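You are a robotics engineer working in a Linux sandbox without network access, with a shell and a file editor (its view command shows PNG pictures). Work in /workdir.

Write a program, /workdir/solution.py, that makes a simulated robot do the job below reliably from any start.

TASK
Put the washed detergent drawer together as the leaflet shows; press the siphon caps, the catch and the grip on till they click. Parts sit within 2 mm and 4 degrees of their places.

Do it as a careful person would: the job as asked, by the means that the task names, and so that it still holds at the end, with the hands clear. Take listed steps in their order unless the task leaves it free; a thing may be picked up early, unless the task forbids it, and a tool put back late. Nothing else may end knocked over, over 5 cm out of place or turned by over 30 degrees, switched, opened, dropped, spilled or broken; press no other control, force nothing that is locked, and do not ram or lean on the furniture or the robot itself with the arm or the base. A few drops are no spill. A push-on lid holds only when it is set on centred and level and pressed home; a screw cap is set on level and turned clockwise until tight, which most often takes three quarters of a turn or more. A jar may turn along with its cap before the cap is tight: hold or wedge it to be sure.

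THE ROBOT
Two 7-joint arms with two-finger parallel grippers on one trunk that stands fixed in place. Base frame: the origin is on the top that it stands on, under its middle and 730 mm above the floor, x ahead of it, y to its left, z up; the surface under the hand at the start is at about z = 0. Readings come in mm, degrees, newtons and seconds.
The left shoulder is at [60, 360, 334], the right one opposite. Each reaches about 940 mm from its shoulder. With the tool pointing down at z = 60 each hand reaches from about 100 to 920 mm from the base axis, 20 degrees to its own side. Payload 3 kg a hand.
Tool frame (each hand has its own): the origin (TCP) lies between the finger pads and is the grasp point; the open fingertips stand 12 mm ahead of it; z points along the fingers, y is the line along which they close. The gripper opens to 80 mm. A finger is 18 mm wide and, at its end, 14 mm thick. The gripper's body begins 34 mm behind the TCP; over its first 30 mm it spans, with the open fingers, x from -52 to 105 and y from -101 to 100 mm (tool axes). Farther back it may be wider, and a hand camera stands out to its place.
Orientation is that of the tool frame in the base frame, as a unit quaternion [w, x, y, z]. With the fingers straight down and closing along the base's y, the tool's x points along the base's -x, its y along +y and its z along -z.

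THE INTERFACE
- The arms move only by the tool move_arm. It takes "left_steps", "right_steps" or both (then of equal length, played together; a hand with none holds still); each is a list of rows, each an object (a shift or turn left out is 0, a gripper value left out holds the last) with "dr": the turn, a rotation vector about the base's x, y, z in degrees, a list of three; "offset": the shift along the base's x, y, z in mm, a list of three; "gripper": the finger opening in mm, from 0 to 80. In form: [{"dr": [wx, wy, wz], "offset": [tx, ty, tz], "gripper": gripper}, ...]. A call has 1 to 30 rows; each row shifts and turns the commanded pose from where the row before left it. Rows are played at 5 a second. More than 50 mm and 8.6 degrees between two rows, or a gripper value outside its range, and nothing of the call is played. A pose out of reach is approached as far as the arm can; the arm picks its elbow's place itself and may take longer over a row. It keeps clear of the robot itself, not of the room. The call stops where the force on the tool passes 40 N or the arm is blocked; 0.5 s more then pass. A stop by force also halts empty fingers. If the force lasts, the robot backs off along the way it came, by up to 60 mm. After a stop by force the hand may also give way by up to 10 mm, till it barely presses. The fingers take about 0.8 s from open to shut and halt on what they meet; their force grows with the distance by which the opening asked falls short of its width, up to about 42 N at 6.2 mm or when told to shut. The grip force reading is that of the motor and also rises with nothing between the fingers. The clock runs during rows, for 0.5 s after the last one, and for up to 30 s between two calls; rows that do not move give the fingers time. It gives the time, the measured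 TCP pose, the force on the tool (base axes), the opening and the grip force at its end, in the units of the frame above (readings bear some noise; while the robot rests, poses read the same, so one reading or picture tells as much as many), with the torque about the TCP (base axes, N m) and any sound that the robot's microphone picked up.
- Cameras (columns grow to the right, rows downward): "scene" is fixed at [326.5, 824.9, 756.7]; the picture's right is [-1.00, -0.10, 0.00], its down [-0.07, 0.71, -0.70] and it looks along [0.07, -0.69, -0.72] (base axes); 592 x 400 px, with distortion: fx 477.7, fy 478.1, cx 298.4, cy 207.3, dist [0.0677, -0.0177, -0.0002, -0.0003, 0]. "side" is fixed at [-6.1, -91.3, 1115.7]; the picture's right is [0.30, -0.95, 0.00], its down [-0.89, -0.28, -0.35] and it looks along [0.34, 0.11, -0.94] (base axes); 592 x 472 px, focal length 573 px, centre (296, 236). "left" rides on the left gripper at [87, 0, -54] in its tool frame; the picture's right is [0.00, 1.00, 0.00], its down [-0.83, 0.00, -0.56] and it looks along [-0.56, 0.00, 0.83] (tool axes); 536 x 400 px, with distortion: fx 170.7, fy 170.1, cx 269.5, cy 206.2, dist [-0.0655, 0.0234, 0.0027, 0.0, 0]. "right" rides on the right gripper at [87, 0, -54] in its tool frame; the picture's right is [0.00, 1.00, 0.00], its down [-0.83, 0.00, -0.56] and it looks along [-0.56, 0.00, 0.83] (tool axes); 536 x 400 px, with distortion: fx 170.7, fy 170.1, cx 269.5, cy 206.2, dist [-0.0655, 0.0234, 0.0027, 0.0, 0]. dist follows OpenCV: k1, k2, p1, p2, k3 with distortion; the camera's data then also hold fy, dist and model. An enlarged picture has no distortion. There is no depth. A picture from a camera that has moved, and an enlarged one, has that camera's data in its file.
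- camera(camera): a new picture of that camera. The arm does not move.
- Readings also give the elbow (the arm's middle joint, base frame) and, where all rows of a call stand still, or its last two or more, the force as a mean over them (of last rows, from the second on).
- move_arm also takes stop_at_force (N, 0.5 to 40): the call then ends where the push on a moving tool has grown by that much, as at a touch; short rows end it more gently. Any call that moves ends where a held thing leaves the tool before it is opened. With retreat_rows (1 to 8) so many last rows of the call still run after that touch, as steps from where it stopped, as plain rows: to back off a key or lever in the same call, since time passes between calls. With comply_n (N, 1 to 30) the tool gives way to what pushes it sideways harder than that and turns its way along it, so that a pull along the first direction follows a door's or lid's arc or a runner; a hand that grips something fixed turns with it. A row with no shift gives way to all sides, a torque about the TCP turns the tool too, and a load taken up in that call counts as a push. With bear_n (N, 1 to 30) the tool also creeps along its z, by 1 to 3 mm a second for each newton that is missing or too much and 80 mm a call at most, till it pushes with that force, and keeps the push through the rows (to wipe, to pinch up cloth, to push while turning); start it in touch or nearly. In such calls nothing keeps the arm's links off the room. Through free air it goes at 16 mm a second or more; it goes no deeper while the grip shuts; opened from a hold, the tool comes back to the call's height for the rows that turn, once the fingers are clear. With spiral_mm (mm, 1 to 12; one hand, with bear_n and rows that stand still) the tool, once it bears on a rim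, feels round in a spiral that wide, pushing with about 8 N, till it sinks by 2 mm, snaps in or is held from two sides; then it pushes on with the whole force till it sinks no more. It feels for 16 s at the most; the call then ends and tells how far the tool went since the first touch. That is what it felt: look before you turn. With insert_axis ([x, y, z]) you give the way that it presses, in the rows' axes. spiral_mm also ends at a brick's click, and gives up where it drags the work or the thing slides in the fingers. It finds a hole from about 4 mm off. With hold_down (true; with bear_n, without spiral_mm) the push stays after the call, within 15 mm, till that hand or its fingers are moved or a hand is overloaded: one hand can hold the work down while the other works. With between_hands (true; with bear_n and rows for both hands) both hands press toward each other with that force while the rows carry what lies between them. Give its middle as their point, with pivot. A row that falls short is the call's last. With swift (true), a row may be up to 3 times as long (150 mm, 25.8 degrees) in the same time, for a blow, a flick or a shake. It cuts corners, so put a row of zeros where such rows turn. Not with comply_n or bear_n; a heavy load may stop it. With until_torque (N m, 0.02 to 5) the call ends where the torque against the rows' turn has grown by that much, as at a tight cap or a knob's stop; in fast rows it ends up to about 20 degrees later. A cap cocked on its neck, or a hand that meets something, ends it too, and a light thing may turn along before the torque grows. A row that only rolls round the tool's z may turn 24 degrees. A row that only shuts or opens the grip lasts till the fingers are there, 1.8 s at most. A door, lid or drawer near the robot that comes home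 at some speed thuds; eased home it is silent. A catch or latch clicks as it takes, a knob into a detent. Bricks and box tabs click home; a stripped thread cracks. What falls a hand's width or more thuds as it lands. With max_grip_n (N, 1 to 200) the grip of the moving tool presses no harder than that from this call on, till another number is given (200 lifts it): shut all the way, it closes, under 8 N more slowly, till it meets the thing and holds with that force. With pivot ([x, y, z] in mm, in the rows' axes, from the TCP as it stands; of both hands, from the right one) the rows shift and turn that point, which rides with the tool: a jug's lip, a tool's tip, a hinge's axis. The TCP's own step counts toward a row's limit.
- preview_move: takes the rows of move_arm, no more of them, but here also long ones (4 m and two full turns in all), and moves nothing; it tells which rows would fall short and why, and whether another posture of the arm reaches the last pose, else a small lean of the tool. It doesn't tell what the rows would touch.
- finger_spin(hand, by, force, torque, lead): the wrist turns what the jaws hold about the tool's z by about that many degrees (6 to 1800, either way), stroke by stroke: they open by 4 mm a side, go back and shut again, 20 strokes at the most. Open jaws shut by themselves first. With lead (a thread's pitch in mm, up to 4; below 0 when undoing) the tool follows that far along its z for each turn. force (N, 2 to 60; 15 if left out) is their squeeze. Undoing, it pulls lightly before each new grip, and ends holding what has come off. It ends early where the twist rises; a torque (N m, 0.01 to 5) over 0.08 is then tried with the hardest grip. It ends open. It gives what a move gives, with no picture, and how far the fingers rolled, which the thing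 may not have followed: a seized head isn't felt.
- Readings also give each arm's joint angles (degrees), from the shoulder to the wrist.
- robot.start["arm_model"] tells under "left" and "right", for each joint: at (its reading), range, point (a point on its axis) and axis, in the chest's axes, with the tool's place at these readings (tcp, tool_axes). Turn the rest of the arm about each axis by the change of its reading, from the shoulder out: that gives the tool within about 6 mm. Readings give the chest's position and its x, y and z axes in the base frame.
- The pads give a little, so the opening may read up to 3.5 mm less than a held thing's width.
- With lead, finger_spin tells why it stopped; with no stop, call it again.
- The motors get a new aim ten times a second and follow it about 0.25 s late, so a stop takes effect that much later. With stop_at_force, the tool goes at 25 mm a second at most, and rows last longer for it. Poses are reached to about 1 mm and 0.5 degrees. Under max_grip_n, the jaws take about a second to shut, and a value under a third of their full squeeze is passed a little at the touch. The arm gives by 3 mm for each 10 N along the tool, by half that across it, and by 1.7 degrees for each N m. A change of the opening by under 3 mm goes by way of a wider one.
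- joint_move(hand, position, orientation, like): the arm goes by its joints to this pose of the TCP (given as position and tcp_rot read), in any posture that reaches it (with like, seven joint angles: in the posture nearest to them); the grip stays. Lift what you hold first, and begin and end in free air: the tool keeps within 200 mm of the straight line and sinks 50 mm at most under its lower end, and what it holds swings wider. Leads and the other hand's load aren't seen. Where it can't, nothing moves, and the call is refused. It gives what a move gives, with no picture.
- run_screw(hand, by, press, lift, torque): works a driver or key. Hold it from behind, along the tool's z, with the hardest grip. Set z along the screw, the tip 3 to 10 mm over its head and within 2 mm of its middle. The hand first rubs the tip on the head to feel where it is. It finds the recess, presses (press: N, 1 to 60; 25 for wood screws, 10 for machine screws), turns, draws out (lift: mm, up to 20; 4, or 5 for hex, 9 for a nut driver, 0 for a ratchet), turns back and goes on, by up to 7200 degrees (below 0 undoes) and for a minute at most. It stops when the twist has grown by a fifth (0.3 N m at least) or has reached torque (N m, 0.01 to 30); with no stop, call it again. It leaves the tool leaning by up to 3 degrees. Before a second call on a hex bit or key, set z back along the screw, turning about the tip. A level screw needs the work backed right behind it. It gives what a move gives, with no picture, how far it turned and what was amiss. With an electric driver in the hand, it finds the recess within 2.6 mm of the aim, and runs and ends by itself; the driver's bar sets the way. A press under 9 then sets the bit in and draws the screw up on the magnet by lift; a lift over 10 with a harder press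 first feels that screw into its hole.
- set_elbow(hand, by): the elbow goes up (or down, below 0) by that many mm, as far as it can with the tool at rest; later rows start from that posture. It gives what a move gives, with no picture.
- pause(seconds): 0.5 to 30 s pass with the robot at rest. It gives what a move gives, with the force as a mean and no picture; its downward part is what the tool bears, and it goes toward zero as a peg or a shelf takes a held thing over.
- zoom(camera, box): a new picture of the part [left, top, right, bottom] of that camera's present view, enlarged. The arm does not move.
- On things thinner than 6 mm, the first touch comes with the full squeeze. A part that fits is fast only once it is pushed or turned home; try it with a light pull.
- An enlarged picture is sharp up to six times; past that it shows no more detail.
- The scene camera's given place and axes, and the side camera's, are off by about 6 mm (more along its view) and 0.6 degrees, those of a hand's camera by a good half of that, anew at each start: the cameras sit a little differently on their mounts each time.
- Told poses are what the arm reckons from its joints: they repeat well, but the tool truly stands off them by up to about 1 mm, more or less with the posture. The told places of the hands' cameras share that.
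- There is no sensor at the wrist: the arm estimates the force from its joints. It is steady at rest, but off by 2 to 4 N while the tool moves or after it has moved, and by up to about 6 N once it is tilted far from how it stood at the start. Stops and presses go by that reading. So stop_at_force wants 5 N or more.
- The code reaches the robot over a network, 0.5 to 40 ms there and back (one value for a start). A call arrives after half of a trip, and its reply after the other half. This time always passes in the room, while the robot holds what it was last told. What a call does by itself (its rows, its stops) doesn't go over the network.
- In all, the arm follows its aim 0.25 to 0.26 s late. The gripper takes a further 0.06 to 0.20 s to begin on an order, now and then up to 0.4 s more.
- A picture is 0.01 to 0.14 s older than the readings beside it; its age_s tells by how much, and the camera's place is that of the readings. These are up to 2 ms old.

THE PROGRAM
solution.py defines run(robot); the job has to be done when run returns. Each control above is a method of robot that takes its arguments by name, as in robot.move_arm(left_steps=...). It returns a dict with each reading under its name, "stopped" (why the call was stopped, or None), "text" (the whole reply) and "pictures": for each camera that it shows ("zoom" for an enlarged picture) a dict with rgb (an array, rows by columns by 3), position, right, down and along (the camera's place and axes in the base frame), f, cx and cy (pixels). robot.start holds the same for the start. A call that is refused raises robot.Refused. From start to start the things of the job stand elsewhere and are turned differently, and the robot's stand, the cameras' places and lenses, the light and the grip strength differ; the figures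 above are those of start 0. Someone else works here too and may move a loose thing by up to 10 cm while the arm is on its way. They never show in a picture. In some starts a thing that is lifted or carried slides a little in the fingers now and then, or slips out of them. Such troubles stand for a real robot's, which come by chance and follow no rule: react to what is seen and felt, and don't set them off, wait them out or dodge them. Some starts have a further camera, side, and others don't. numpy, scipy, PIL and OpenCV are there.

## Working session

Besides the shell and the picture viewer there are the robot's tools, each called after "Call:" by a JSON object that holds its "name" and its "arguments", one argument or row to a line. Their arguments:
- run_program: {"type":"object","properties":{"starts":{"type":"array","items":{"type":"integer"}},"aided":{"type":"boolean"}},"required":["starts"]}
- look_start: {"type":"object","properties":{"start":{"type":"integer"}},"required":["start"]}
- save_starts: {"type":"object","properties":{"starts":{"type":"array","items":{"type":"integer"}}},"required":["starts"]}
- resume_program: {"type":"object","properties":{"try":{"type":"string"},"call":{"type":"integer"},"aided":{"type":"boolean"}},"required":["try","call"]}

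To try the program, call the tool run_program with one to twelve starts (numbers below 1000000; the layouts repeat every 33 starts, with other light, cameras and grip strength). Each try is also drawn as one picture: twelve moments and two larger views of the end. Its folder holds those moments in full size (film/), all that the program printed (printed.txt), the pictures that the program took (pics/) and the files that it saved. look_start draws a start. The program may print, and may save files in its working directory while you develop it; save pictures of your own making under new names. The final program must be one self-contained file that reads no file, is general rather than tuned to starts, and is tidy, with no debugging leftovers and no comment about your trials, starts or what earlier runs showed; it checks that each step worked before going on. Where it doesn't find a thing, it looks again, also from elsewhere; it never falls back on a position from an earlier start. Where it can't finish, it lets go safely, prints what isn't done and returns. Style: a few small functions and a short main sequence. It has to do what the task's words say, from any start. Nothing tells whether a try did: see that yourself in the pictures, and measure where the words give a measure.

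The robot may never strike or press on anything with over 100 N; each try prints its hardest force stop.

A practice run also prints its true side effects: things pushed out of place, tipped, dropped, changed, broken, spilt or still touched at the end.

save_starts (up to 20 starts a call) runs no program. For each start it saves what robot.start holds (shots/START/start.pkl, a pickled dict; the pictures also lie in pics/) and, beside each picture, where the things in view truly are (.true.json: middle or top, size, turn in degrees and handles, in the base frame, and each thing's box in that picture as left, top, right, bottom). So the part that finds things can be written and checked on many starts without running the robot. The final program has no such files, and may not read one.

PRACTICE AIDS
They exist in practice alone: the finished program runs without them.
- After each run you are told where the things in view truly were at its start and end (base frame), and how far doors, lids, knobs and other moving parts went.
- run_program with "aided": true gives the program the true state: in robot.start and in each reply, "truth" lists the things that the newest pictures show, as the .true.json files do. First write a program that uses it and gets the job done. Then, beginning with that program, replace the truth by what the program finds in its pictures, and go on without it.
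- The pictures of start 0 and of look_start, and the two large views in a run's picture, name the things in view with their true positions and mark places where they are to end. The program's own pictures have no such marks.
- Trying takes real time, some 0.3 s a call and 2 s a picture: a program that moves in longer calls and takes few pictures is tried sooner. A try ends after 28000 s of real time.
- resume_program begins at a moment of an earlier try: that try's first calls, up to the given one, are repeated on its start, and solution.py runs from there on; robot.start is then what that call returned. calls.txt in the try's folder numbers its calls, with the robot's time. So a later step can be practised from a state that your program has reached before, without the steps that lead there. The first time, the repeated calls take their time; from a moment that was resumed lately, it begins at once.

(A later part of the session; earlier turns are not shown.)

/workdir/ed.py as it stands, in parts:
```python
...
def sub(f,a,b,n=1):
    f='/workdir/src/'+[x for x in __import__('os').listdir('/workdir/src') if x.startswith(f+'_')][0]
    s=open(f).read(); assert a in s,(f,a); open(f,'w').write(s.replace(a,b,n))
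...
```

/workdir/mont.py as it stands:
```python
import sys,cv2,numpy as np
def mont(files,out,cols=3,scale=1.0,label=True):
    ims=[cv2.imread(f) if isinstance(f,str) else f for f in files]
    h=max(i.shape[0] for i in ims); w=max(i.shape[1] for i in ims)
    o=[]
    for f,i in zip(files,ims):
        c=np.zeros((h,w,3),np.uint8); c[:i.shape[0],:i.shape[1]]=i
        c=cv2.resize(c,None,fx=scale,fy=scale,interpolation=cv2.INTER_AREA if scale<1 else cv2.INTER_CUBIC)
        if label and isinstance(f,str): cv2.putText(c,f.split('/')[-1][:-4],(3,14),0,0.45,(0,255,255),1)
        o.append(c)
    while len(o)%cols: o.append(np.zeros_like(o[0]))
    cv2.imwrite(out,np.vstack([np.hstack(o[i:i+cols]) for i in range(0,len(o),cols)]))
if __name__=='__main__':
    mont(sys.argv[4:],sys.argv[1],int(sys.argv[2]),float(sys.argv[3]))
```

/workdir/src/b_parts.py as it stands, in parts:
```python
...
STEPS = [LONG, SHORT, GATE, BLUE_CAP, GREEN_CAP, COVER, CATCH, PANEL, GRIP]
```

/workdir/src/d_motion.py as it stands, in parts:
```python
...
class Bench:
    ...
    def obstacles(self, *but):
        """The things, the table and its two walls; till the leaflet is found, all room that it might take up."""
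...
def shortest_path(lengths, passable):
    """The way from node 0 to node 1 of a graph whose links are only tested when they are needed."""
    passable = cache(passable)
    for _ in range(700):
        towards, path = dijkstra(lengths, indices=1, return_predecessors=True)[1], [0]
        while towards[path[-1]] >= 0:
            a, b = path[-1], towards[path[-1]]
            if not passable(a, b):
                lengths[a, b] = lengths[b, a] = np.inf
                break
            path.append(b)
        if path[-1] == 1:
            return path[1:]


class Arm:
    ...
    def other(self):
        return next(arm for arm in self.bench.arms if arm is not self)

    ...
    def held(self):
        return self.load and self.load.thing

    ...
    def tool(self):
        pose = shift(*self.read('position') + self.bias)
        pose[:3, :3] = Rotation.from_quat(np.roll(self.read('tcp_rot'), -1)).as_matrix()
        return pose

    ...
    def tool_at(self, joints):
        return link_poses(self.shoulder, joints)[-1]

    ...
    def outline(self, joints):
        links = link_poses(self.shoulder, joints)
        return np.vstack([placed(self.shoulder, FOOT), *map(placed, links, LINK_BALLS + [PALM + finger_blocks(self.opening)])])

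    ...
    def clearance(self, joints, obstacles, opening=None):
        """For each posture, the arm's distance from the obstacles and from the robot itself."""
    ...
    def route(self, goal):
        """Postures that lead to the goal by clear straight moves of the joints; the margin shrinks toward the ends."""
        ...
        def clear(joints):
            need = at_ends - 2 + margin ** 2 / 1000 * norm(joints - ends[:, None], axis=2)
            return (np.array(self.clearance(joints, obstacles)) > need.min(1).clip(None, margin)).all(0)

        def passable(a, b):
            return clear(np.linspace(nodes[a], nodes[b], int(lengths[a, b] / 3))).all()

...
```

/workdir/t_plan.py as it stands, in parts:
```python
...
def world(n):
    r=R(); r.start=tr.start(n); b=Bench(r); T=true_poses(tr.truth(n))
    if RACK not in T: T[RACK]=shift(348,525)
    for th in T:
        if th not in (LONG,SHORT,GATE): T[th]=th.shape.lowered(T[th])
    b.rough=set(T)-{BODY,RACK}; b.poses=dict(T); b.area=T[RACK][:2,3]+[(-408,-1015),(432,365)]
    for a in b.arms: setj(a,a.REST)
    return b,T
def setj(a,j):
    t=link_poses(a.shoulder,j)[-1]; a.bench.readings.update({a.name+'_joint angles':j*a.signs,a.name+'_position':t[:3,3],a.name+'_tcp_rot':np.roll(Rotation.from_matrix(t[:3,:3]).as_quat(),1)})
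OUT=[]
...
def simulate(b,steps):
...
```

```bash
cd /workdir && cat src/g_planning.py src/h_handling.py
```

```text
# ---------------------------------------------------------------- planning the moves

TIGHT_SLACK, RELEASE_SLACK, WIDE_SLACK, HOVER = 6, 10, 26, 60
NO_PLAN = (np.inf, None)


def cheapest(plans, enough):
    """The cheapest of the first few plans that can be carried out. A plan is a cost and what to do."""
    return min(islice((plan for plan in plans if plan[0] < np.inf), enough), key=COST, default=NO_PLAN)


@cache
def grasps(thing):
    """All the ways to hold a thing."""
    found = {}
    for (point, closing, width, back), flip, lean in product(thing.pinches, (0, 180), range(0, 360, 15)):
        tool, approach = shift(*point), ACROSS if closing @ UP else -UP
        tool[:3, :3] = np.column_stack([np.cross(closing, approach), closing, approach])
        tool = tool @ turn(Z, flip) @ turn(Y, lean) @ shift(z=-back)
        if gap(placed(tool[None], PALM + finger_blocks(width + 3)), placed(np.eye(4), thing.shape.blocks)) > 0.3:
            unsteadiness = norm((point - thing.shape.middle)[:2]) / 40 + back / 7
            for pose in inv(turn(Z, thing.alike) @ tool):
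                found.setdefault(tuple(pose.round(3).ravel()), Grasp(thing, pose, width, unsteadiness))
    return list(found.values())


def handy(bench, options, pose, slack_=None):
    """The grasps that leave the hand room with their thing at this pose, each with its awkwardness, best first."""
    if not options:
        return []
    tools = pose @ inv([grasp.pose for grasp in options])
    hands = np.array([placed(tool, PALM + finger_blocks(grasp.opening(slack_))) for tool, grasp in zip(tools, options)])
    obstacles = bench.obstacles(options[0].thing)
    free = gap(hands, obstacles[1:], 12)
    costs = (180 - tilt_of(tools)) / 10 + (12 - free) ** 2 / 40 + [grasp.unsteadiness for grasp in options]
    return [(costs[i], options[i]) for i in np.argsort(costs) if free[i] > 1 and gap(hands[i:i + 1], obstacles[:1]) > 0.5]


def lift_height(bench, thing, pose):
    """How far the thing has to rise from a pose to be clear of what is around it."""
    heights = np.arange(0, 90, 2)
    lifted = placed(np.array([shift(z=height) @ pose for height in heights]), thing.shape.blocks)
    return heights[gap(lifted, bench.obstacles(thing, LEAFLET)) < 6].max(initial=0) + 2


def reach_to_pick(arm, grasp, pose):
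    tool = pose @ inv(grasp.pose)
    stroke = [tool @ shift(z=-HOVER), tool @ shift(z=-HOVER / 2), shift(z=30) @ tool, tool]
    return arm.reach(stroke, arm.bench.obstacles(grasp.thing), grasp.opening())


def reach_to_put(arm, grasp, pose):
    bench, thing = arm.bench, grasp.thing
    others = np.vstack([bench.obstacles(thing, BODY, *bench.fitted)[1:], arm.neighbours(), placed(arm.shoulder, FOOT)])
    if not (room := handy(bench, [grasp], pose, RELEASE_SLACK)) or gap(placed(pose[None], thing.shape.blocks), others) < 3:
        return NO_PLAN
    tool, height = pose @ inv(grasp.pose), lift_height(bench, thing, pose) + 25
    cost, joints = arm.reach([shift(z=height) @ tool, shift(z=height / 2) @ tool, tool], bench.obstacles(thing),
                             grasp.opening(RELEASE_SLACK))
    return cost + room[0][0], joints


def via_seat(arm, grasp):
    """Plans to put a held thing into its seat."""
    def plan(seat):
        cost, joints = reach_to_put(arm, grasp, arm.bench.poses[BODY] @ seat)
        return cost, partial(insert, arm, joints, seat)
    return cheapest(map(plan, grasp.thing.seat @ turn(Z, grasp.thing.alike)), 6) if grasp.tries < 3 else NO_PLAN


def seating_grasps(bench, thing, limit=np.inf):
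    """The arms and grasps with which the thing can be put into its seat, at a cost under the limit."""
    seat = bench.poses[BODY] @ thing.seat
    options = product(handy(bench, grasps(thing), seat, RELEASE_SLACK), bench.arms)
    return ((arm, grasp) for (_, grasp), arm in options if reach_to_put(arm, grasp, seat)[0] < limit)


def free_spots(bench, thing):
    """A few places on the table with much room around them, best first."""
    places, spots = grid([(200, -500), (650, 500)], 0, 25).reshape(-1, 3), []
    others = np.vstack([bench.obstacles(thing)[1:], *[arm.neighbours() for arm in bench.arms]])
    room = gap(placed(np.eye(4), [ball(*place, 0) for place in places])[:, None], others, 170)
    for place in places[np.argsort(norm(places - (400, 0, 0), axis=1) / 5 - room)]:
        if len(spots) < 6 and all(norm(place - other) > 100 for other in spots):
            spots.append(place)
    return spots


def via_table(bench, thing, for_seat=True, tilt=20):
    """A planner to set a held thing down, as near upright as the hand allows, where it can be taken for its seat."""
    takers = list(islice(seating_grasps(bench, thing), 10))

    def convenient(pose):
        return not for_seat or any(handy(bench, [grasp], pose, WIDE_SLACK) and reach_to_pick(arm, grasp, pose)[0] < 6
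                                   for arm, grasp in takers)

    poses = [shift(*place) @ turn(Z, yaw) for place in free_spots(bench, thing) for yaw in range(0, 360, 45)]
    roomy = gap(placed(np.array(poses), thing.shape.blocks), bench.obstacles(thing)[1:]) > 20
    poses = list(islice((pose for pose, fits in zip(poses, roomy) if fits and convenient(pose)), 16))

    def plans(arm, grasp):
        tips = [inv(grasp.pose) @ turn(Y, angle) @ grasp.pose for angle in sorted(range(-175, 180, 5), key=abs)]
        tips = (thing.shape.lowered(tip) for tip in tips if tilt_of(tip) < tilt)
        tip = next((tip for tip in tips if handy(bench, [grasp], poses[0] @ tip, RELEASE_SLACK)), None) if poses else None
        for pose in poses if tip is not None else []:
            cost, joints = reach_to_put(arm, grasp, pose @ tip)
            yield cost + tilt_of(tip) / 2, partial(set_down, arm, joints, pose @ tip)
    return lambda arm, grasp: cheapest(plans(arm, grasp), 3)


def via_other_hand(bench, thing):
    """A planner to pass a held thing to the other hand, in a grasp that suits its seat."""
    takers = list(seating_grasps(bench, thing))
    places = [shift(*(place + (400, 0, 0)) / 2 + height * UP) for place in free_spots(bench, thing)[:2] for height in (180, 260)]
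    spins = np.tile(np.eye(4), (3000, 1, 1))
    spins[:, :3, :3] = Rotation.random(len(spins), 0).as_matrix()
    wrist = [ball(0, 0, -132, 47), ball(0, 0, -187, 48)]

    def meetings(arm, given, taken):
        inward = unit(-arm.shoulder[:3, 3] * (0, 1, 1))
        poses = spins @ shift(*-thing.shape.middle)
        ease = (poses @ inv(given.pose))[:, :3, Z] @ inward + (poses @ inv(taken.pose))[:, :3, Z] @ (inward * (1, -1, 1))
        for place, pose in product(places, poses[np.argsort(-ease)[:20:4]]):
            tool, other = place @ pose @ inv(given.pose), place @ pose @ inv(taken.pose)
            cost, joints = arm.reach([tool, tool @ shift(z=-HOVER)], bench.obstacles(thing), given.opening(RELEASE_SLACK))
            if cost < np.inf and gap(placed(place @ pose[None], thing.shape.blocks), bench.obstacles(thing)) > 25:
                more, theirs = arm.other.reach([other @ shift(z=-HOVER), other],
                                               np.vstack([bench.obstacles(thing), arm.outline(joints)]), taken.opening())
                yield cost + more + taken.unsteadiness, partial(hand_over, arm, joints, taken, theirs)

    def plans(arm, given):
        hand = placed(inv(given.pose), wrist + PALM + finger_blocks(given.opening(RELEASE_SLACK)))
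        for taker, taken in takers:
            if taker is not arm and gap(placed(inv(taken.pose)[None], wrist + PALM + finger_blocks(taken.opening())), hand) > 12:
                yield cheapest(meetings(arm, given, taken), 3)
    return lambda arm, grasp: cheapest(plans(arm, grasp), 2)


def planners(bench, thing):
    """The ways on for a thing once it is held, plainest first."""
    yield via_seat
    if thing.stands:
        yield via_table(bench, thing)
    yield via_other_hand(bench, thing)
    if thing.stands:
        yield via_table(bench, thing, tilt=120)


def anywhere(bench, thing):
    """The ways to set a held thing down wherever there is room."""
    return (via_table(bench, thing, for_seat=False, tilt=tilt) for tilt in (20 if thing.stands else 0, 181))


def plan_pick(bench, thing, onward, tight=False):
    """Plans to pick a thing up so that one of the onward planners can go on with it."""
    pose = bench.poses[thing]
    options = [replace(grasp, slack=TIGHT_SLACK) if tight else grasp for grasp in grasps(thing)]
    options = list(product(handy(bench, options, pose), bench.arms))
    reach = cache(lambda arm, grasp: reach_to_pick(arm, grasp, pose))
    for planner in onward if any(reach(arm, grasp)[0] < np.inf for (_, grasp), arm in options) else []:
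        plans = ((cost + reach(arm, grasp)[0] + planner(arm, grasp)[0], partial(pick, arm, reach(arm, grasp)[1], grasp))
                 for (cost, grasp), arm in options if reach(arm, grasp)[0] < np.inf)
        if action := cheapest(plans, 24 if planner is via_seat else 6)[1]:
            return action


def plan_clearing(bench, thing):
    """Plans to pick up another part that stands in the way of this one."""
    loose = [(norm((bench.poses[part] - bench.poses[thing])[:2, 3]), part) for part in STEPS if part not in bench.fitted + [thing]]
    for other in (part for distance, part in sorted(loose, key=COST) if distance < 300):
        with bench.supposing():
            del bench.poses[other]
            helps = plan_pick(bench, thing, planners(bench, thing))
        if helps:
            locate(bench, other)
            if action := plan_pick(bench, other, islice(anywhere(bench, other), 1)):
                return action


def plan_drag(bench, suits):
    """Plans the least shift of the drawer body after which the test suits holds."""
    pose, middle = bench.poses[BODY], shift(*BODY.shape.middle)
    others = np.vstack([bench.obstacles(BODY, *bench.fitted)[1:], *[arm.neighbours() for arm in bench.arms]])
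    steps = {(*(turn(Z, way)[:2, X] * far).round(), 0, 0, 0, spin)
             for way, far, spin in product(range(0, 360, 30), (0, 20, 40), (0, -12, 12, -24, 24))}
    for step in sorted(steps, key=norm):
        path = np.array([nudged(pose @ middle, np.multiply(step, share)) @ inv(middle) for share in np.linspace(0, 1, 5)])
        room = gap(placed(path, BODY.shape.blocks), others, 6)
        with bench.supposing():
            bench.note(BODY, path[-1])
            if room.min() < room[0] or not suits():
                continue

        def plan(arm, grasp):
            first, last = path[[0, -1]] @ inv(grasp.pose)
            cost, joints = arm.reach([shift(z=HOVER) @ first, first, shift(z=HOVER) @ last, last],
                                     bench.obstacles(BODY, *bench.fitted), 20)
            return cost + grasp.unsteadiness, partial(drag_body, arm, joints, grasp, last @ inv(first))

        fitted = bench.things(*set(bench.poses) - {BODY, *bench.fitted})
        upright = [grasp for _, grasp in handy(bench, grasps(BODY), pose) if tilt_of(grasp.pose) > 160
                   and gap(placed(pose @ inv(grasp.pose)[None], PALM + finger_blocks(20)), fitted) > 2]
        if action := cheapest((plan(arm, grasp) for grasp in upright for arm in bench.arms), 12)[1]:
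            return action


def can_seat(bench, things, limit=np.inf):
    return all(any(seating_grasps(bench, thing, limit)) for thing in things)


# ---------------------------------------------------------------- handling the things

def approach(arm, goal, distances, back=UP):
    """Goes to a pose by stages, each of which makes up for the lag of the one before."""
    with arm.attempt(goal):
        for distance in distances:
            stage = shift(*back * distance) @ goal
            arm.check(arm.slide(stage, 5, stop_at_force=12), stage, 3)


def grab(arm, joints, grasp):
    """Takes a last look at the thing from this posture, and closes the fingers on it."""
    bench, thing = arm.bench, grasp.thing
    arm.go(joints)
    guess = bench.poses[thing]
    views, reaches = [arm.picture(bench.corners(thing))], (8, 3, 1.5, 1)
    pose, match = (fit(thing, guess, views, bench.things(thing), (2, 2, 2, 1, 1, 1), reaches) if arm.other.load
                   else fit_at_rest(bench, thing, guess, views, reaches))
    if match < FAIR_MATCH:
        raise Failed(f'the {thing.name} is not where it was')
    bench.note(thing, pose)
    goal = pose @ inv(grasp.pose)
    arm.open(grasp.opening())
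    try:
        approach(arm, goal, (30, 12, 0), -goal[:3, Z])
        arm.open(0)
        if not max(1, grasp.width - 4) < arm.opening < grasp.width + 2.5:
            arm.mishaps.append(goal)
            raise Failed(f'the fingers missed the {thing.name}')
    except Failed:
        release(arm, grasp.opening())
        raise
    arm.load = replace(grasp, pose=inv(arm.tool) @ pose)


def release(arm, width=None):
    arm.load = None
    arm.open(width or arm.opening + RELEASE_SLACK)
    arm.play(arm.rows(arm.tool @ shift(z=-HOVER), 15) + [{'gripper': 80}])


def pick(arm, joints, grasp):
    grab(arm, joints, grasp)
    height = lift_height(arm.bench, arm.held, arm.bench.poses[arm.held]) + 25
    arm.slide(shift(z=height) @ arm.tool, 10)


def set_down(arm, joints, pose):
    arm.go(joints)
    arm.slide(shift(z=-4) @ pose @ inv(arm.load.pose), 2, stop_at_force=6)
    release(arm)


def fit_in_hand(arm, views):
    """The pose of the held thing, which may have slid or turned between the fingers, and how well it matches."""
    results = []
    for sag, pivot in ((0, 0), (10, 0), (0, -8), (0, 8), (18, 0), (0, -18), (0, 18)):
        guess = shift(z=-sag) @ arm.tool @ turn(Y, pivot) @ arm.load.pose
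        results.append(fit(arm.held, guess, views, arm.bench.things(arm.held), (3, 2, 5, 0.7, 3, 0.7),
                           (14, 6, 2.5, 1.5, 1), arm.tool))
        if results[-1][1] > SURE_MATCH:
            break
    return max(results, key=itemgetter(1))


def hand_over(arm, joints, grasp, other_joints):
    bench, thing, views = arm.bench, arm.held, []
    arm.go(joints)
    arm.load.tries += 1
    while len(views) < 2:
        views.append(look_at(bench.corners(thing), [arm.other], views))
    bench.note(thing, fit_in_hand(arm, views)[0])
    grab(arm.other, other_joints, grasp)
    release(arm)


def drag_body(arm, joints, grasp, move):
    try:
        grab(arm, joints, grasp)
        arm.slide(move @ arm.tool, 4, stop_at_force=20)
        release(arm)
    finally:
        locate(arm.bench, BODY)


def see_body(arm):
    """The drawer body's pose as this hand's camera sees it from where it is."""
    bench = arm.bench
    view = arm.picture(bench.corners(BODY))
    pose, match = fit_at_rest(bench, BODY, bench.poses[BODY], [view], (10, 4, 2, 1.5))
    if match < GOOD_MATCH:
        locate(bench, BODY)
        raise Failed('the drawer body is not where it was')
    bench.note(BODY, pose)
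    return pose


def aim(arm, seat):
    """Measures the held thing and the drawer body together; gives the tool pose that has the thing in its seat."""
    bench, grasp, thing = arm.bench, arm.load, arm.held
    own, aside = arm.picture(bench.corners(thing)), None
    held, match = fit_in_hand(arm, [own])
    if thing.plate or grasp.tries > 1 or match < GOOD_MATCH:        # a hand's own camera sees a plate only edge on
        with suppress(NoWay):
            aside, body_from_aside = look_at(bench.corners(thing), [arm.other], [own]), see_body(arm.other)
        arm.other.go(arm.REST)
    body = see_body(arm)
    if aside:
        aside.tool = body @ inv(body_from_aside) @ aside.tool
        held, match = fit_in_hand(arm, [own, aside])
    if match < FAIR_MATCH:
        raise Failed(f'the {thing.name} is not held as it should be')
    grasp.pose = inv(own.tool) @ held
    return body @ seat @ inv(grasp.pose)


def feel_around(arm, radius):
    """Bears down lightly while the held thing circles and twists a little, so that it finds its way in."""
    phase = np.linspace(0, 1, 30)
    swell = np.minimum(phase / 0.9, (1 - phase) / 0.1)
    path = np.column_stack([radius * swell * np.cos(20 * phase), radius * swell * np.sin(20 * phase),
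                            radius / 3 * np.sin(10 * np.pi * phase)])
    rows = [{'offset': [x, y, 0], 'dr': [0, 0, twist]} for x, y, twist in np.diff(path, axis=0).tolist()]
    arm.play(rows, bear_n=6, insert_axis=[0, 0, -1])


def press_home(arm, home, depth):
    """Lowers the held thing into a seat of this depth, till the tool is at its home pose or the thing clicks."""
    thing, clicks = arm.held, arm.bench.clicks

    def left():
        return (arm.tool - home)[Z, 3]

    near = max(depth / 7, 4.5 if thing.clicks else 2.2)
    for radius in (0, 1.5) if thing.plate else (0, 2, 3, 4):
        if radius:
            feel_around(arm, radius)
        arm.slide(shift(z=-left() - 6) @ arm.tool, 2, stop_at_force=8)
        if left() < near and arm.bench.clicks == clicks:
            arm.slide(shift(z=-16) @ arm.tool, 1, stop_at_force=35 if thing.clicks else 14)
        if arm.bench.clicks > clicks or left() < near and not thing.clicks:
            return
    if left() > near:
        raise Failed(f'the {thing.name} did not go in')


def looks_seated(bench, thing):
    views, corners = [], thing.shape.bounds
    for _ in range(4):
        with suppress(Failed):
            views.append(look_at(bench.corners(thing), bench.arms, views))
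            see_body(views[-1].arm)
            seat = bench.poses[thing]
            pose, match = fit(thing, seat, views[-1:], bench.things(thing), (0.5, 0.5, 3, 1, 1, 0.5), (6, 2.5, 1.5))
            if match > GOOD_MATCH and abs(carry(pose, corners) - carry(seat, corners)).max() < (1 if thing.clicks else 2):
                return True
    return False


def insert(arm, joints, seat):
    bench, thing, clicks = arm.bench, arm.held, arm.bench.clicks
    arm.go(joints)
    arm.load.tries += 1
    home, depth = aim(arm, seat), lift_height(bench, thing, bench.poses[BODY] @ seat)
    try:
        approach(arm, home, depth + np.array([13, 4, -3]))
        press_home(arm, home, depth)
    except Failed:
        arm.slide(shift(z=depth + 25 - (arm.tool - home)[Z, 3]) @ arm.tool, 5)
        raise
    release(arm)
    bench.note(thing, bench.poses[BODY] @ seat)
    bench.fitted.append(thing)
    if not (thing.clicks and bench.clicks > clicks or looks_seated(bench, thing)):
        bench.fitted.remove(thing)
        raise Failed(f'the {thing.name} does not sit right')


def next_move(bench, thing):
    """What to do next to get the thing into its seat."""
    for arm in bench.arms:
        if arm.load:
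            for planner in chain(planners(bench, thing) if arm.held is thing else [], anywhere(bench, arm.held)):
                if action := planner(arm, arm.load)[1]:
                    return action
            raise Failed(f'there is no place for the {arm.held.name}')
    if not can_seat(bench, [thing], 9):
        to_do = STEPS[STEPS.index(thing):]
        if action := plan_drag(bench, lambda: can_seat(bench, to_do, 7)) or plan_drag(bench, lambda: can_seat(bench, [thing], 7)):
            return action
    locate(bench, thing)
    action = (plan_pick(bench, thing, planners(bench, thing))
              or plan_clearing(bench, thing)
              or plan_pick(bench, thing, planners(bench, thing), tight=True)
              or plan_drag(bench, lambda: plan_pick(bench, thing, [via_seat]))
              or plan_pick(bench, thing, anywhere(bench, thing), tight=True)
              or plan_drag(bench, lambda: plan_pick(bench, thing, anywhere(bench, thing), tight=True)))
    if not action:
        raise Failed(f'no hand gets at the {thing.name} or its seat')
    return action


def assemble(bench, thing):
    troubles = [f'the {thing.name} could not be brought to its seat']
    for _ in range(25):
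        try:
            next_move(bench, thing)()
        except Failed as why:
            troubles.append(str(why))
            if troubles.count(str(why)) > 5:
                break
            if isinstance(why, Blocked):
                survey(bench)
                spot(bench, [part for part in STEPS if part not in bench.fitted + [thing] + [arm.held for arm in bench.arms]])
                locate(bench, BODY)
        if thing in bench.fitted:
            return
    raise Failed(troubles[-1])


def withdraw(bench):
    """Sets down what is still held, and takes the hands away."""
    for arm in bench.arms:
        with suppress(Failed):
            if arm.load and (action := via_table(bench, arm.held, False, 181)(arm, arm.load)[1]):
                action()
    for arm in bench.arms:
        with suppress(Failed):
            arm.go(arm.REST)


def run(robot):
    bench = Bench(robot)
    try:
        take_stock(bench)
        for thing in STEPS:
            assemble(bench, thing)
    except (Failed, robot.Refused) as why:
        print(f'Stopped: {why}. Not fitted:', ', '.join(thing.name for thing in STEPS if thing not in bench.fitted))
    withdraw(bench)
```

```bash
cd /workdir && cat t_plan.py src/x_debug.py src/y_chaos.py ed.py lg.sh rl.py
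```

```text
from ds import *
import ds,tr
def world(n):
    r=R(); r.start=tr.start(n); b=Bench(r); T=true_poses(tr.truth(n))
    if RACK not in T: T[RACK]=shift(348,525)
    for th in T:
        if th not in (LONG,SHORT,GATE): T[th]=th.shape.lowered(T[th])
    b.rough=set(T)-{BODY,RACK}; b.poses=dict(T); b.area=T[RACK][:2,3]+[(-408,-1015),(432,365)]
    for a in b.arms: setj(a,a.REST)
    return b,T
def setj(a,j):
    t=link_poses(a.shoulder,j)[-1]; a.bench.readings.update({a.name+'_joint angles':j*a.signs,a.name+'_position':t[:3,3],a.name+'_tcp_rot':np.roll(Rotation.from_matrix(t[:3,:3]).as_quat(),1)})
OUT=[]
def go(a,j):
    if not a.other.load: setj(a.other,a.REST)
    try: a.route(j)
    except Failed: OUT.append('NOROUTE')
    setj(a,j)
def pick(a,j,g):
    go(a,j); p=a.bench.poses.pop(g.thing); a.load=replace(g); a.bench.readings[a.name+'_grip_width']=g.width; OUT.append('%s%.0f'%(a.name[0],180-tilt_of(p@inv(g.pose))))
def drop(a,p): a.bench.poses[a.load.thing]=p; a.load=None; a.bench.readings[a.name+'_grip_width']=80
def insert(a,j,seat): go(a,j); a.bench.fitted.append(a.load.thing); drop(a,a.bench.poses[BODY]@seat)
def set_down(a,j,p): go(a,j); OUT.append('down(%s %.0f,%.0f t%.0f)'%(a.load.thing.name[-5:],*p[:2,3],tilt_of(p))); drop(a,a.load.thing.shape.laid(p))
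def hand_over(a,j,g,k): go(a,j); go(a.other,k); a.other.load=replace(g); OUT.append('over(%.0f,%.0f)'%(inv(a.load.pose)[0,3],inv(g.pose)[0,3])); a.load=None
def drag_body(a,j,g,d): go(a,j); p=a.bench.poses[BODY]; OUT.append('drag%s'%step_between(p,d@p)[[0,1,5]].round()); a.bench.note(BODY,d@p)
for f in (pick,insert,set_down,hand_over,drag_body): setattr(ds,f.__name__,f)
ds.locate=lambda b,t:b.rough.discard(t)
def simulate(b,steps):
    line=''
    for th in steps:
        OUT.clear()
        if th in b.poses:
            for k in range(10):
                if th in b.fitted: break
                try: ds.next_move(b,th)()
                except Failed as e: OUT.append('NONE'); break
        if th not in b.fitted: OUT.append('!'); b.poses[th]=b.poses[BODY]@th.seat; b.fitted.append(th); b.arms[0].load=b.arms[1].load=None
        line+=' | '+(th.name.split()[-1][:3]+' ' if len(OUT)>1 else '')+' '.join(OUT)
    return line
if __name__=='__main__':
  for n in map(int,sys.argv[1:]):
    b,T=world(n); t=time.time(); print(n,simulate(b,STEPS),'%.0fs'%(time.time()-t),flush=True)


# ================================================================ practice only
import pickle, sys, time, traceback, re
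np.set_printoptions(suppress=True, precision=1, linewidth=200)
_D = dict(views=[], fits=[], marks=[]); _LOG = open('log.txt', 'w'); _B = []
def _log(*a):
    print('%4d %5.0f' % (_D.get('n', 0), _B[0].readings['t'] if _B else 0), *a, file=_LOG, flush=True)
def _p(pose): return f"{pose[:3,3]} yaw {np.degrees(np.arctan2(pose[1,0],pose[0,0])):.1f} tilt {np.degrees(np.arccos(min(1,abs(pose[2,2])))):.1f}"
class _Robot:
    def __init__(s, r): s.r = r; s.start = r.start; s.Refused = r.Refused; s.seen = {}
    def __getattr__(s, name):
        def f(**k):
            _D['n'] = _D.get('n', 0) + 1; who = sys._getframe(1)
            while who.f_code.co_name in ('call', 'play', 'slide', 'open', 'swing'): who = who.f_back
            try: r = getattr(s.r, name)(**k)
            except s.Refused as e: _log('REFUSED', name, e); raise
            for t in r.get('truth') or []:
                key = t['name'], tuple(t['centre']), t['yaw'], t['tilt']
                if key not in s.seen: s.seen[key] = 1; _log('   truth', *key)
            if name in ('move_arm', 'joint_move', 'pause'):
                h = k.get('hand') or ('left' if 'left_steps' in k else 'right'); rows = k.get(h + '_steps', [])
                extra = [l for l in r['text'].splitlines() if l.strip() and not re.match(r'(t:|left_|right_|chest|truth|left joints|right joints)', l)]
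                _log('  ', who.f_code.co_name, h[0], name[:5], len(rows) or '', np.sum([x.get('offset', [0, 0, 0]) for x in rows], 0) if rows else '',
                     {a: b for a, b in k.items() if a not in ('hand', 'position', 'orientation', 'like', h + '_steps')} or '', '->', r[h + '_position'], 'F', r[h + '_ft_force'], 'w', r[h + '_grip_width'], ' '.join(extra)[:260])
            return r
        return f
_view = View.__init__
def _init(s, arm, picture):
    _view(s, arm, picture); s.index = len(_D['views']); _B[:] = [arm.bench]
    _D['views'].append(dict(jpg=cv2.imencode('.jpg', s.rgb, [1, 96, cv2.IMWRITE_JPEG_SAMPLING_FACTOR, cv2.IMWRITE_JPEG_SAMPLING_FACTOR_444])[1], lens=s.lens, tool=s.tool, robot=s.robot, arm=arm.name, mount=arm.mount, n=_D['n'], wide='dist' in picture,
                            poses={t.name: p for t, p in arm.bench.poses.items()}))
View.__init__ = _init
_fit = fit
def fit(thing, guess, views, screens, *a, **k):
    pose, match = _fit(thing, guess, views, screens, *a, **k)
    if len(views) == 1:
        _log('   fit', len(_D['fits']), 'view', views[0].index, thing.name, 'match %.2f' % match, 'moved', step_between(guess, pose), _p(pose))
        _D['fits'].append(dict(view=views[0].index, thing=thing.name, guess=guess, pose=pose, match=match, screens=screens, a=a, k=k))
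    return pose, match
def _traced(name):
    f = globals()[name]
    def g(*a, **k):
        label = ' '.join([name] + [x.name for x in a if isinstance(x, (Thing, Arm))]); _log('>', label); t = time.process_time()
        if _B:
            b = _B[0]; _D['marks'].append(dict(label=label, n=_D['n'], poses={t.name: p for t, p in b.poses.items()}, fitted=[t.name for t in b.fitted], area=b.area, views=[v.index for v in b.views],
                readings={k: v for k, v in b.readings.items() if k.startswith(('left', 'right'))}, arms=[(x.mount, x.load and (x.held.name, x.load.pose, x.load.width, x.load.unsteadiness, x.load.slack, x.load.tries), x.bias) for x in b.arms]))
        try: out = f(*a, **k)
        except Failed as e:
            _log('< FAILED', label, ':', e)
            if not hasattr(e, 'told'):
                e.told = 1; _D[str(e)] = _D.get(str(e), 0) + 1
                if _D[str(e)] < 4: print(_D['n'], e)
            raise
        if name == 'press_home': _log('   left over', step_between(a[1], a[0].tool))
        _log('<', label, 'cpu %.0f' % (time.process_time() - t), _p(out[0]) if name == 'search' and out else out if isinstance(out, (bool, float, np.bool_)) else ''); return out
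    globals()[name] = g
for _n in 'survey look_around search inspect calibrate next_move pick insert looks_seated assemble hand_over set_down drag_body press_home aim'.split():
    if _n in globals(): _traced(_n)
_run = run
def run(robot):
    t = time.time()
    try: _run(_Robot(robot))
    except Exception: print(traceback.format_exc()[-500:]); _log(traceback.format_exc())
    finally:
        _D['start'] = robot.start; pickle.dump(_D, open('log.pkl', 'wb')); print('real %.0f cpu %.0f' % (time.time() - t, time.process_time()))


# ================================================================ practice only: drop things on purpose
_dropped, _pick, _assemble = {}, pick, assemble
def pick(arm, joints, grasp):
    _pick(arm, joints, grasp); th = grasp.thing; b = arm.bench
    rnd = np.random.default_rng(int(abs(b.robot.start['left_position'][0]) * 10 + b.robot.start['pictures']['left']['f'] * 100) + STEPS.index(th))
    if th in _dropped or rnd.uniform() > (0.7 if th.plate else 0.5): return
    _dropped[th] = 1
    way = carry(turn(Z, rnd.uniform(-60, 60)), unit((b.poses[BODY] - arm.tool)[:3, 3] * (1, 1, 0))) * 22 + (0, 0, rnd.uniform(0, 20))
    way = way if gap(arm.hand(np.array([shift(*way * k) @ arm.tool for k in (1, 2, 3, 4)])), b.obstacles(th)).min() > 5 else UP * 15
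    rows = [{'offset': way.tolist(), 'dr': rnd.normal(0, 2, 3).clip(-4, 4).tolist()} for k in range(4)]; rows[rnd.integers(1, 3)]['gripper'] = min(80, grasp.width + 14)
    arm.load = None; arm.play(rows); _log('CHAOS', th.name); arm.open(80)
    b.note(th, th.shape.lowered(arm.tool @ grasp.pose)); raise Failed('chaos ' + th.name)
def assemble(bench, thing):
    try: _assemble(bench, thing)
    except Failed as e:
        print('GAVE UP', thing.name); withdraw(bench)
        if thing is PANEL: raise
import re
def sub(f,a,b,n=1):
    f='/workdir/src/'+[x for x in __import__('os').listdir('/workdir/src') if x.startswith(f+'_')][0]
    s=open(f).read(); assert a in s,(f,a); open(f,'w').write(s.replace(a,b,n))
def redef(f,name,new):
    """replace a def (top level or method) by new text"""
    f='/workdir/src/'+[x for x in __import__('os').listdir('/workdir/src') if x.startswith(f+'_')][0]
    L=open(f).read().split('\n'); i=[k for k,l in enumerate(L) if re.match(r' {0,4}def %s\('%name,l)]; assert len(i)==1,(name,i); i=i[0]
    ind=len(L[i])-len(L[i].lstrip()); j=i+1
    while j<len(L) and (not L[j].strip() or len(L[j])-len(L[j].lstrip())>ind): j+=1
    while not L[j-1].strip(): j-=1
    if not new:
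        while j<len(L)-1 and not L[j].strip(): j+=1
    L[i:j]=new.strip('\n').split('\n') if new else []; open(f,'w').write('\n'.join(L))
#!/bin/sh
# lg.sh START from to [pattern to drop]
f=$(ls -d /workdir/runs/*_start$1 | tail -1)/log.txt
awk -v a=$2 -v b=$3 '$1>=a && $1<=b' $f | grep -v -E "${4:-XXXX}" | sed -e 's/stopped in row \([0-9]*\) ([a-z]* hand): the force on the tool changed.*/TOUCH r\1/' -e "s/'stop_at_force': /f/" -e 's/  */ /g' -e 's/move_ //' | cut -c1-${5:-190}
"""run logs: python3 rl.py RUN cols scale f12 v7 ... (f = fit overlay, v = plain view, w = view with all believed poses); RUN:f12 for other runs"""
from ds import *
class Stub: pass
_C={}
def runlog(r):
    if r not in _C: _C[r]=pickle.load(open(glob.glob(f'/workdir/runs/*{r}/log.pkl' if 'start' in r else f'/workdir/runs/*_start{r}/log.pkl') and sorted(glob.glob(f'/workdir/runs/*{r}/log.pkl' if 'start' in r else f'/workdir/runs/*_start{r}/log.pkl'))[-1],'rb'))
    return _C[r]
def view(D,i):
    d=D['views'][i]; v=View.__new__(View); v.arm=Stub(); v.arm.mount=d['mount']; v.arm.name=d['arm']; v.lens,v.tool,v.robot=d['lens'],d['tool'],d['robot']
    v.rgb=cv2.imdecode(d['jpg'],1); v.tones=np.log(cv2.GaussianBlur(v.rgb.astype(np.float32),(0,0),0.7)+12); v.size=np.array(v.rgb.shape[1::-1]); v.poses={BY[k]:p for k,p in d['poses'].items()}; return v
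def bench_at(D,k):
    m=D['marks'][k] if isinstance(k,int) else [m for m in D['marks'] if k in m['label']][-1]; r=R(); r.start=D['start']; b=Bench(r); b.readings.update(m['readings'])
    b.poses={BY[n]:p for n,p in m['poses'].items()}; b.fitted=[BY[n] for n in m['fitted']]; b.area=m['area']; b.views=[view(D,i) for i in m['views']]
    for a,(mt,ld,h) in zip(b.arms,m['arms']): a.mount,a.load,a.bias=mt,ld and Grasp(BY[ld[0]],*ld[1:]),h
    for v in b.views: v.arm=b.arms[v.arm.name=='right']
    return b
def rundir(r): return sorted(glob.glob(f'/workdir/runs/*{r}' if 'start' in r else f'/workdir/runs/*_start{r}'))[-1]
def truth_at(r,n):
    import re
    T={}
    for l in open(rundir(r)+'/log.txt'):
        m=re.match(r' *(\d+) +\d+ +truth (.*) \((.*)\) (\S+) (\S+)',l)
        if m and int(m[1])<=n: T[m[2]]=(np.array(eval(m[3])),float(m[4]),float(m[5]))
    return T
if __name__=='__main__':
    ims=[]
    for a in sys.argv[4:]:
        r,a=a.split(':') if ':' in a else (sys.argv[1],a); D=runlog(r); i=int(a[1:])
        if a[0]=='f': f=D['fits'][i]; ims.append(draw(view(D,f['view']),[(BY[f['thing']],f['pose'])],1,f['screens'],f"{r} {a} {f['match']:.2f}"))
        else: v=view(D,i); ims.append(draw(v,v.poses.items() if a[0]=='w' else [],1,None,f'{r} {a}'))
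    mont(ims,'pics/m.png',int(sys.argv[2]),float(sys.argv[3]))
```

```bash
cd /workdir && cat ds.py | head -40; cat > t_nr.py <<'E'
from t_plan import *
import t_plan
np.set_printoptions(suppress=True, precision=1, linewidth=200)
def go(a,j):
    if not a.other.load: setj(a.other,a.REST)
    t=time.time()
    try: a.route(j)
    except Failed:
        b=a.bench; ob=np.vstack([b.obstacles(a.held),a.other.outline(a.other.joints)])
        print('NOROUTE',a.name,a.held and a.held.name,a.joints,j,a.tool[:3,3],a.tool_at(j)[:3,3],a.clearance(np.array([a.joints,j]),ob),time.time()-t)
        print(a.clearance(np.linspace(a.joints,j,20),ob)); sys.exit()
    setj(a,j)
t_plan.go=go
b,T=world(int(sys.argv[1])); print(simulate(b,STEPS))
E
(timeout 500 python3 t_nr.py 0 > p0.txt 2>&1 &); timeout 500 python3 t_nr.py 3; sleep 15; cat p0.txt
```

```text
"""offline access to the collected pictures through the program's own classes"""
import glob,pickle,time,sys,os
os.environ['OPENBLAS_NUM_THREADS']='1'
import numpy as np
np.set_printoptions(suppress=True,precision=2,linewidth=170)
for f in sorted(glob.glob('/workdir/src/[a-h]_*.py')): exec(compile(open(f).read(),f,'exec'))
from mont import mont
NAMES={'detergent drawer body':BODY,'leaflet':LEAFLET,'long divider':LONG,'short divider':SHORT,'liquid gate':GATE,'filling cover':COVER,'front panel':PANEL,'pull grip':GRIP,'release catch':CATCH}
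ALL=[LEAFLET,BODY,RACK]+STEPS; BY={t.name:t for t in ALL}
def true_poses(truth):
    out={}; caps=[STEPS[3],STEPS[4]]
    for t in truth:
        th=NAMES.get(t['name']) or caps.pop(0)
        tilt=90 if t['tilt']>45 else 0
        out[th]=shift(*t['centre'])@turn(Z,t['yaw'])@turn(X,tilt)@shift(*-th.shape.middle)
    if SHORT in out: out[RACK]=shift(*out[SHORT][:2,3])
    return out
class R: pass
def dataset(n,run='008'):
    L,S=pickle.load(open(f'/workdir/runs/{run}_start{n}/log.pkl','rb')); r=R(); r.start=S; b=Bench(r); V=[]
    for l in L:
        b.readings.update(l['state']); v=View(b.arms[l['cam']=='right'],l); v.tag=l['tag']; V.append(v)
    return b,V,true_poses(S['truth'])
RUNS=[35,37,42,44,50,52,57,59,63,65]
def draw(v,items,sc=1,screens=None,text=''):
    im=cv2.resize(v.rgb[:,:,::-1],None,fx=sc,fy=sc,interpolation=cv2.INTER_CUBIC if sc>1 else cv2.INTER_AREA)
    for th,pose in items:
        p=carry(pose,th.shape.edges(carry(inv(pose),v.camera[:3,3]))[0]); p=p[v.shows(p,np.zeros((0,16)) if screens is None else screens)]
        for q in v.pixels(p): cv2.circle(im,tuple((((q+.5)*sc-.5)*16).round().astype(int)),8,(0,255,255) if th is CATCH else (0,0,255),-1,cv2.LINE_AA,4)
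    cv2.putText(im,text,(3,14),0,0.5,(0,255,255),1)
    return im
NOROUTE right filling cover [ 59.6  25.7 -81.8 166.2  70.1  27.2  30.9] [ 43.1  11.9   1.8 143.1  -0.9  25.  -45.3] [ 287. -561.   78.] [392.7 -27.  106. ] (array([30., 30.]), array([30., 30.])) 56.59132409095764
(array([ 30. ,  30. ,  30. ,  30. ,  24.5,  16.3,   9.3,   3.2, -22.9, -23.6, -14.9,  -1.1,   6.1, -31.6, -50.7, -29.9,  -4.4,   5. ,  17.9,  30. ]), array([30., 30., 30., 30., 30., 30., 30., 30., 30., 30., 30., 30., 30., 30., 30., 30., 30., 30., 30., 30.]))
```

```bash
cd /workdir && cat p0.txt; python3 - <<'E'
from ed import *
sub('d','''                lengths[a, b] = lengths[b, a] = np.inf
''','''                lengths[a, b] = lengths[b, a] = np.inf
                lengths[[a, b]] += 8
''')
sub('d','for _ in range(700):','for _ in range(400):')
sub('d',"int(lengths[a, b] / 3))","int(norm(nodes[a] - nodes[b]) / 3) + 13)")
E
cat > t_nr2.py <<'E'
from t_plan import *
import t_plan
TT=[]
def go(a,j):
    if not a.other.load: setj(a.other,a.REST)
    t=time.time()
    try: p=a.route(j); TT.append((time.time()-t,len(p)))
    except Failed: OUT.append('NOROUTE')
    setj(a,j)
t_plan.go=go
for n in map(int,sys.argv[1:]):
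    TT.clear(); b,T=world(n); t=time.time(); print(n,simulate(b,STEPS),'%.0fs'%(time.time()-t),'route max %.1fs vias %d'%(max(TT)[0],max(x[1] for x in TT)),flush=True)
E
(timeout 570 python3 t_nr2.py 0 8 11 13 15 17 19 21 23 25 27 29 31 > p0.txt 2>&1 &); timeout 570 python3 t_nr2.py 3 4 18 20 22 24 26 28 30 32 5 9; sleep 2; cat p0.txt
```

```text
3  | r0 | r0 | r0 | cap r15 down(n cap 200,25 t0) r0 | l0 | r0 | cat l30 down(catch 600,425 t0) l0 | r0 | l0 57s route max 4.4s vias 3
4  | div l0 over(100,-22) | l0 | l45 | cap r0 down(panel 475,-375 t0) r45 down(n cap 275,-475 t0) r0 | l0 | r0 | r0 | r15 | gri l0 down( grip 300,-175 t0) r15 105s route max 2.3s vias 3
18  | div l60 down(vider 275,-475 t0) r0 | l0 | l0 | r0 | r0 | l0 | l0 | r0 | l0 31s route max 2.1s vias 3
20  | l0 | r0 | r0 | r0 | r0 | r0 | cat l45 down(catch 250,-175 t0) l0 | r0 | r15 37s route max 0.7s vias 3
22  | div l0 over(75,-22) | r0 | r0 | r0 | r0 | r0 | r0 | l0 | r0 38s route max 0.3s vias 2
24  | l0 | l0 | l0 | r0 | r0 | r0 | r0 | r0 | l0 25s route max 0.6s vias 2
26  | div l0 over(75,-22) | l0 | l0 | r0 | r0 | r0 | cat drag[-0.  3. 12.] r0 down(catch 325,-125 t0) r0 | l0 | l0 46s route max 0.1s vias 2
28  | div l0 over(-50,25) | r0 | r0 | l15 | r0 | r0 | r0 | r0 | r0 53s route max 0.4s vias 2
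30  | l0 | l0 | l0 | l0 | r0 | r0 | cat drag[17. -7. 12.] l0 down(catch 375,50 t0) r15 | r0 | r0 69s route max 5.3s vias 3
32  | r0 | r0 | r0 | r0 | r0 | l0 | cat l30 down(catch 300,-300 t0) l0 | l0 | l0 32s route max 0.5s vias 3
5  | r0 | l0 | l0 | l0 | r0 | l0 | l0 | l0 | l0 27s route max 0.2s vias 2
9  | r0 | r0 | r0 | r0 | r15 | l0 | cat l0 down(catch 250,-250 t0) l0 | r0 | r0 32s route max 0.8s vias 3
0  | l0 | l0 | l0 | r0 | cap drag[-3. -0. 12.] l0 | r0 | l0 | r0 | l0 49s route max 7.0s vias 3
8  | div l15 down(vider 350,-425 t0) r0 | l0 | l0 | l0 | r0 | r0 | r0 | r0 | l0 46s route max 7.6s vias 4
20783805847
(array([ 30. ,  30. ,  27. ,  11.9,  -1.7, -13.6, -23.5, -32.5, -39.3, -43.5, -46.1, -43.4, -38.1, -29.9, -22.1, -33.8, -32.9, -11.3,   5.8,  30. ]), array([30., 30., 30., 30., 30., 30., 30., 30., 30., 30., 30., 30., 30., 30., 30., 30., 30., 30., 30., 30.]))
```

```bash
cd /workdir && cat p0.txt | cut -c1-200; ps aux | grep python | head; cat > t_prof.py <<'E'
import faulthandler; faulthandler.dump_traceback_later(60,exit=True)
from t_plan import *
b,T=world(int(sys.argv[1]))
for th in STEPS: print(th.name,simulate(b,[th]),flush=True)
E
(timeout 500 python3 t_nr2.py 13 15 17 19 21 23 25 27 29 31 > p1.txt 2>&1 &); python3 t_prof.py 11 2>&1 | head -50
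```

```text
0  | l0 | l0 | l0 | r0 | cap drag[-3. -0. 12.] l0 | r0 | l0 | r0 | l0 49s route max 7.0s vias 3
8  | div l15 down(vider 350,-425 t0) r0 | l0 | l0 | l0 | r0 | r0 | r0 | r0 | l0 46s route max 7.6s vias 4
20783805847
(array([ 30. ,  30. ,  27. ,  11.9,  -1.7, -13.6, -23.5, -32.5, -39.3, -43.5, -46.1, -43.4, -38.1, -29.9, -22.1, -33.8, -32.9, -11.3,   5.8,  30. ]), array([30., 30., 30., 30., 30., 30., 30., 30., 30.
agent     5606  0.0  0.0   7696  3176 ?        S    19:51   0:00 timeout 570 python3 t_nr2.py 0 8 11 13 15 17 19 21 23 25 27 29 31
agent     5631  0.0  0.0   4320  2672 ?        S    20:01   0:00 grep python
long divider  | div r0 over(25,-48)
short divider  | r0
Timeout (0:01:00)!
Thread 0x00007f1ae51fb780 (most recent call first):
  File "/workdir/src/a_geometry.py", line 101 in placed
  File "/workdir/src/d_motion.py", line 156 in clearance
  File "/workdir/src/d_motion.py", line 176 in reach
  File "/workdir/src/g_planning.py", line 49 in reach_to_pick
  File "/workdir/src/g_planning.py", line 159 in <lambda>
  File "/workdir/src/g_planning.py", line 162 in <genexpr>
  File "/workdir/src/g_planning.py", line 9 in <genexpr>
  File "/workdir/src/g_planning.py", line 9 in cheapest
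  File "/workdir/src/g_planning.py", line 163 in plan_pick
  File "/workdir/src/h_handling.py", line 195 in <lambda>
  File "/workdir/src/g_planning.py", line 191 in plan_drag
  File "/workdir/src/h_handling.py", line 195 in next_move
  File "/workdir/t_plan.py", line 35 in simulate
  File "/workdir/t_prof.py", line 4 in <module>
```

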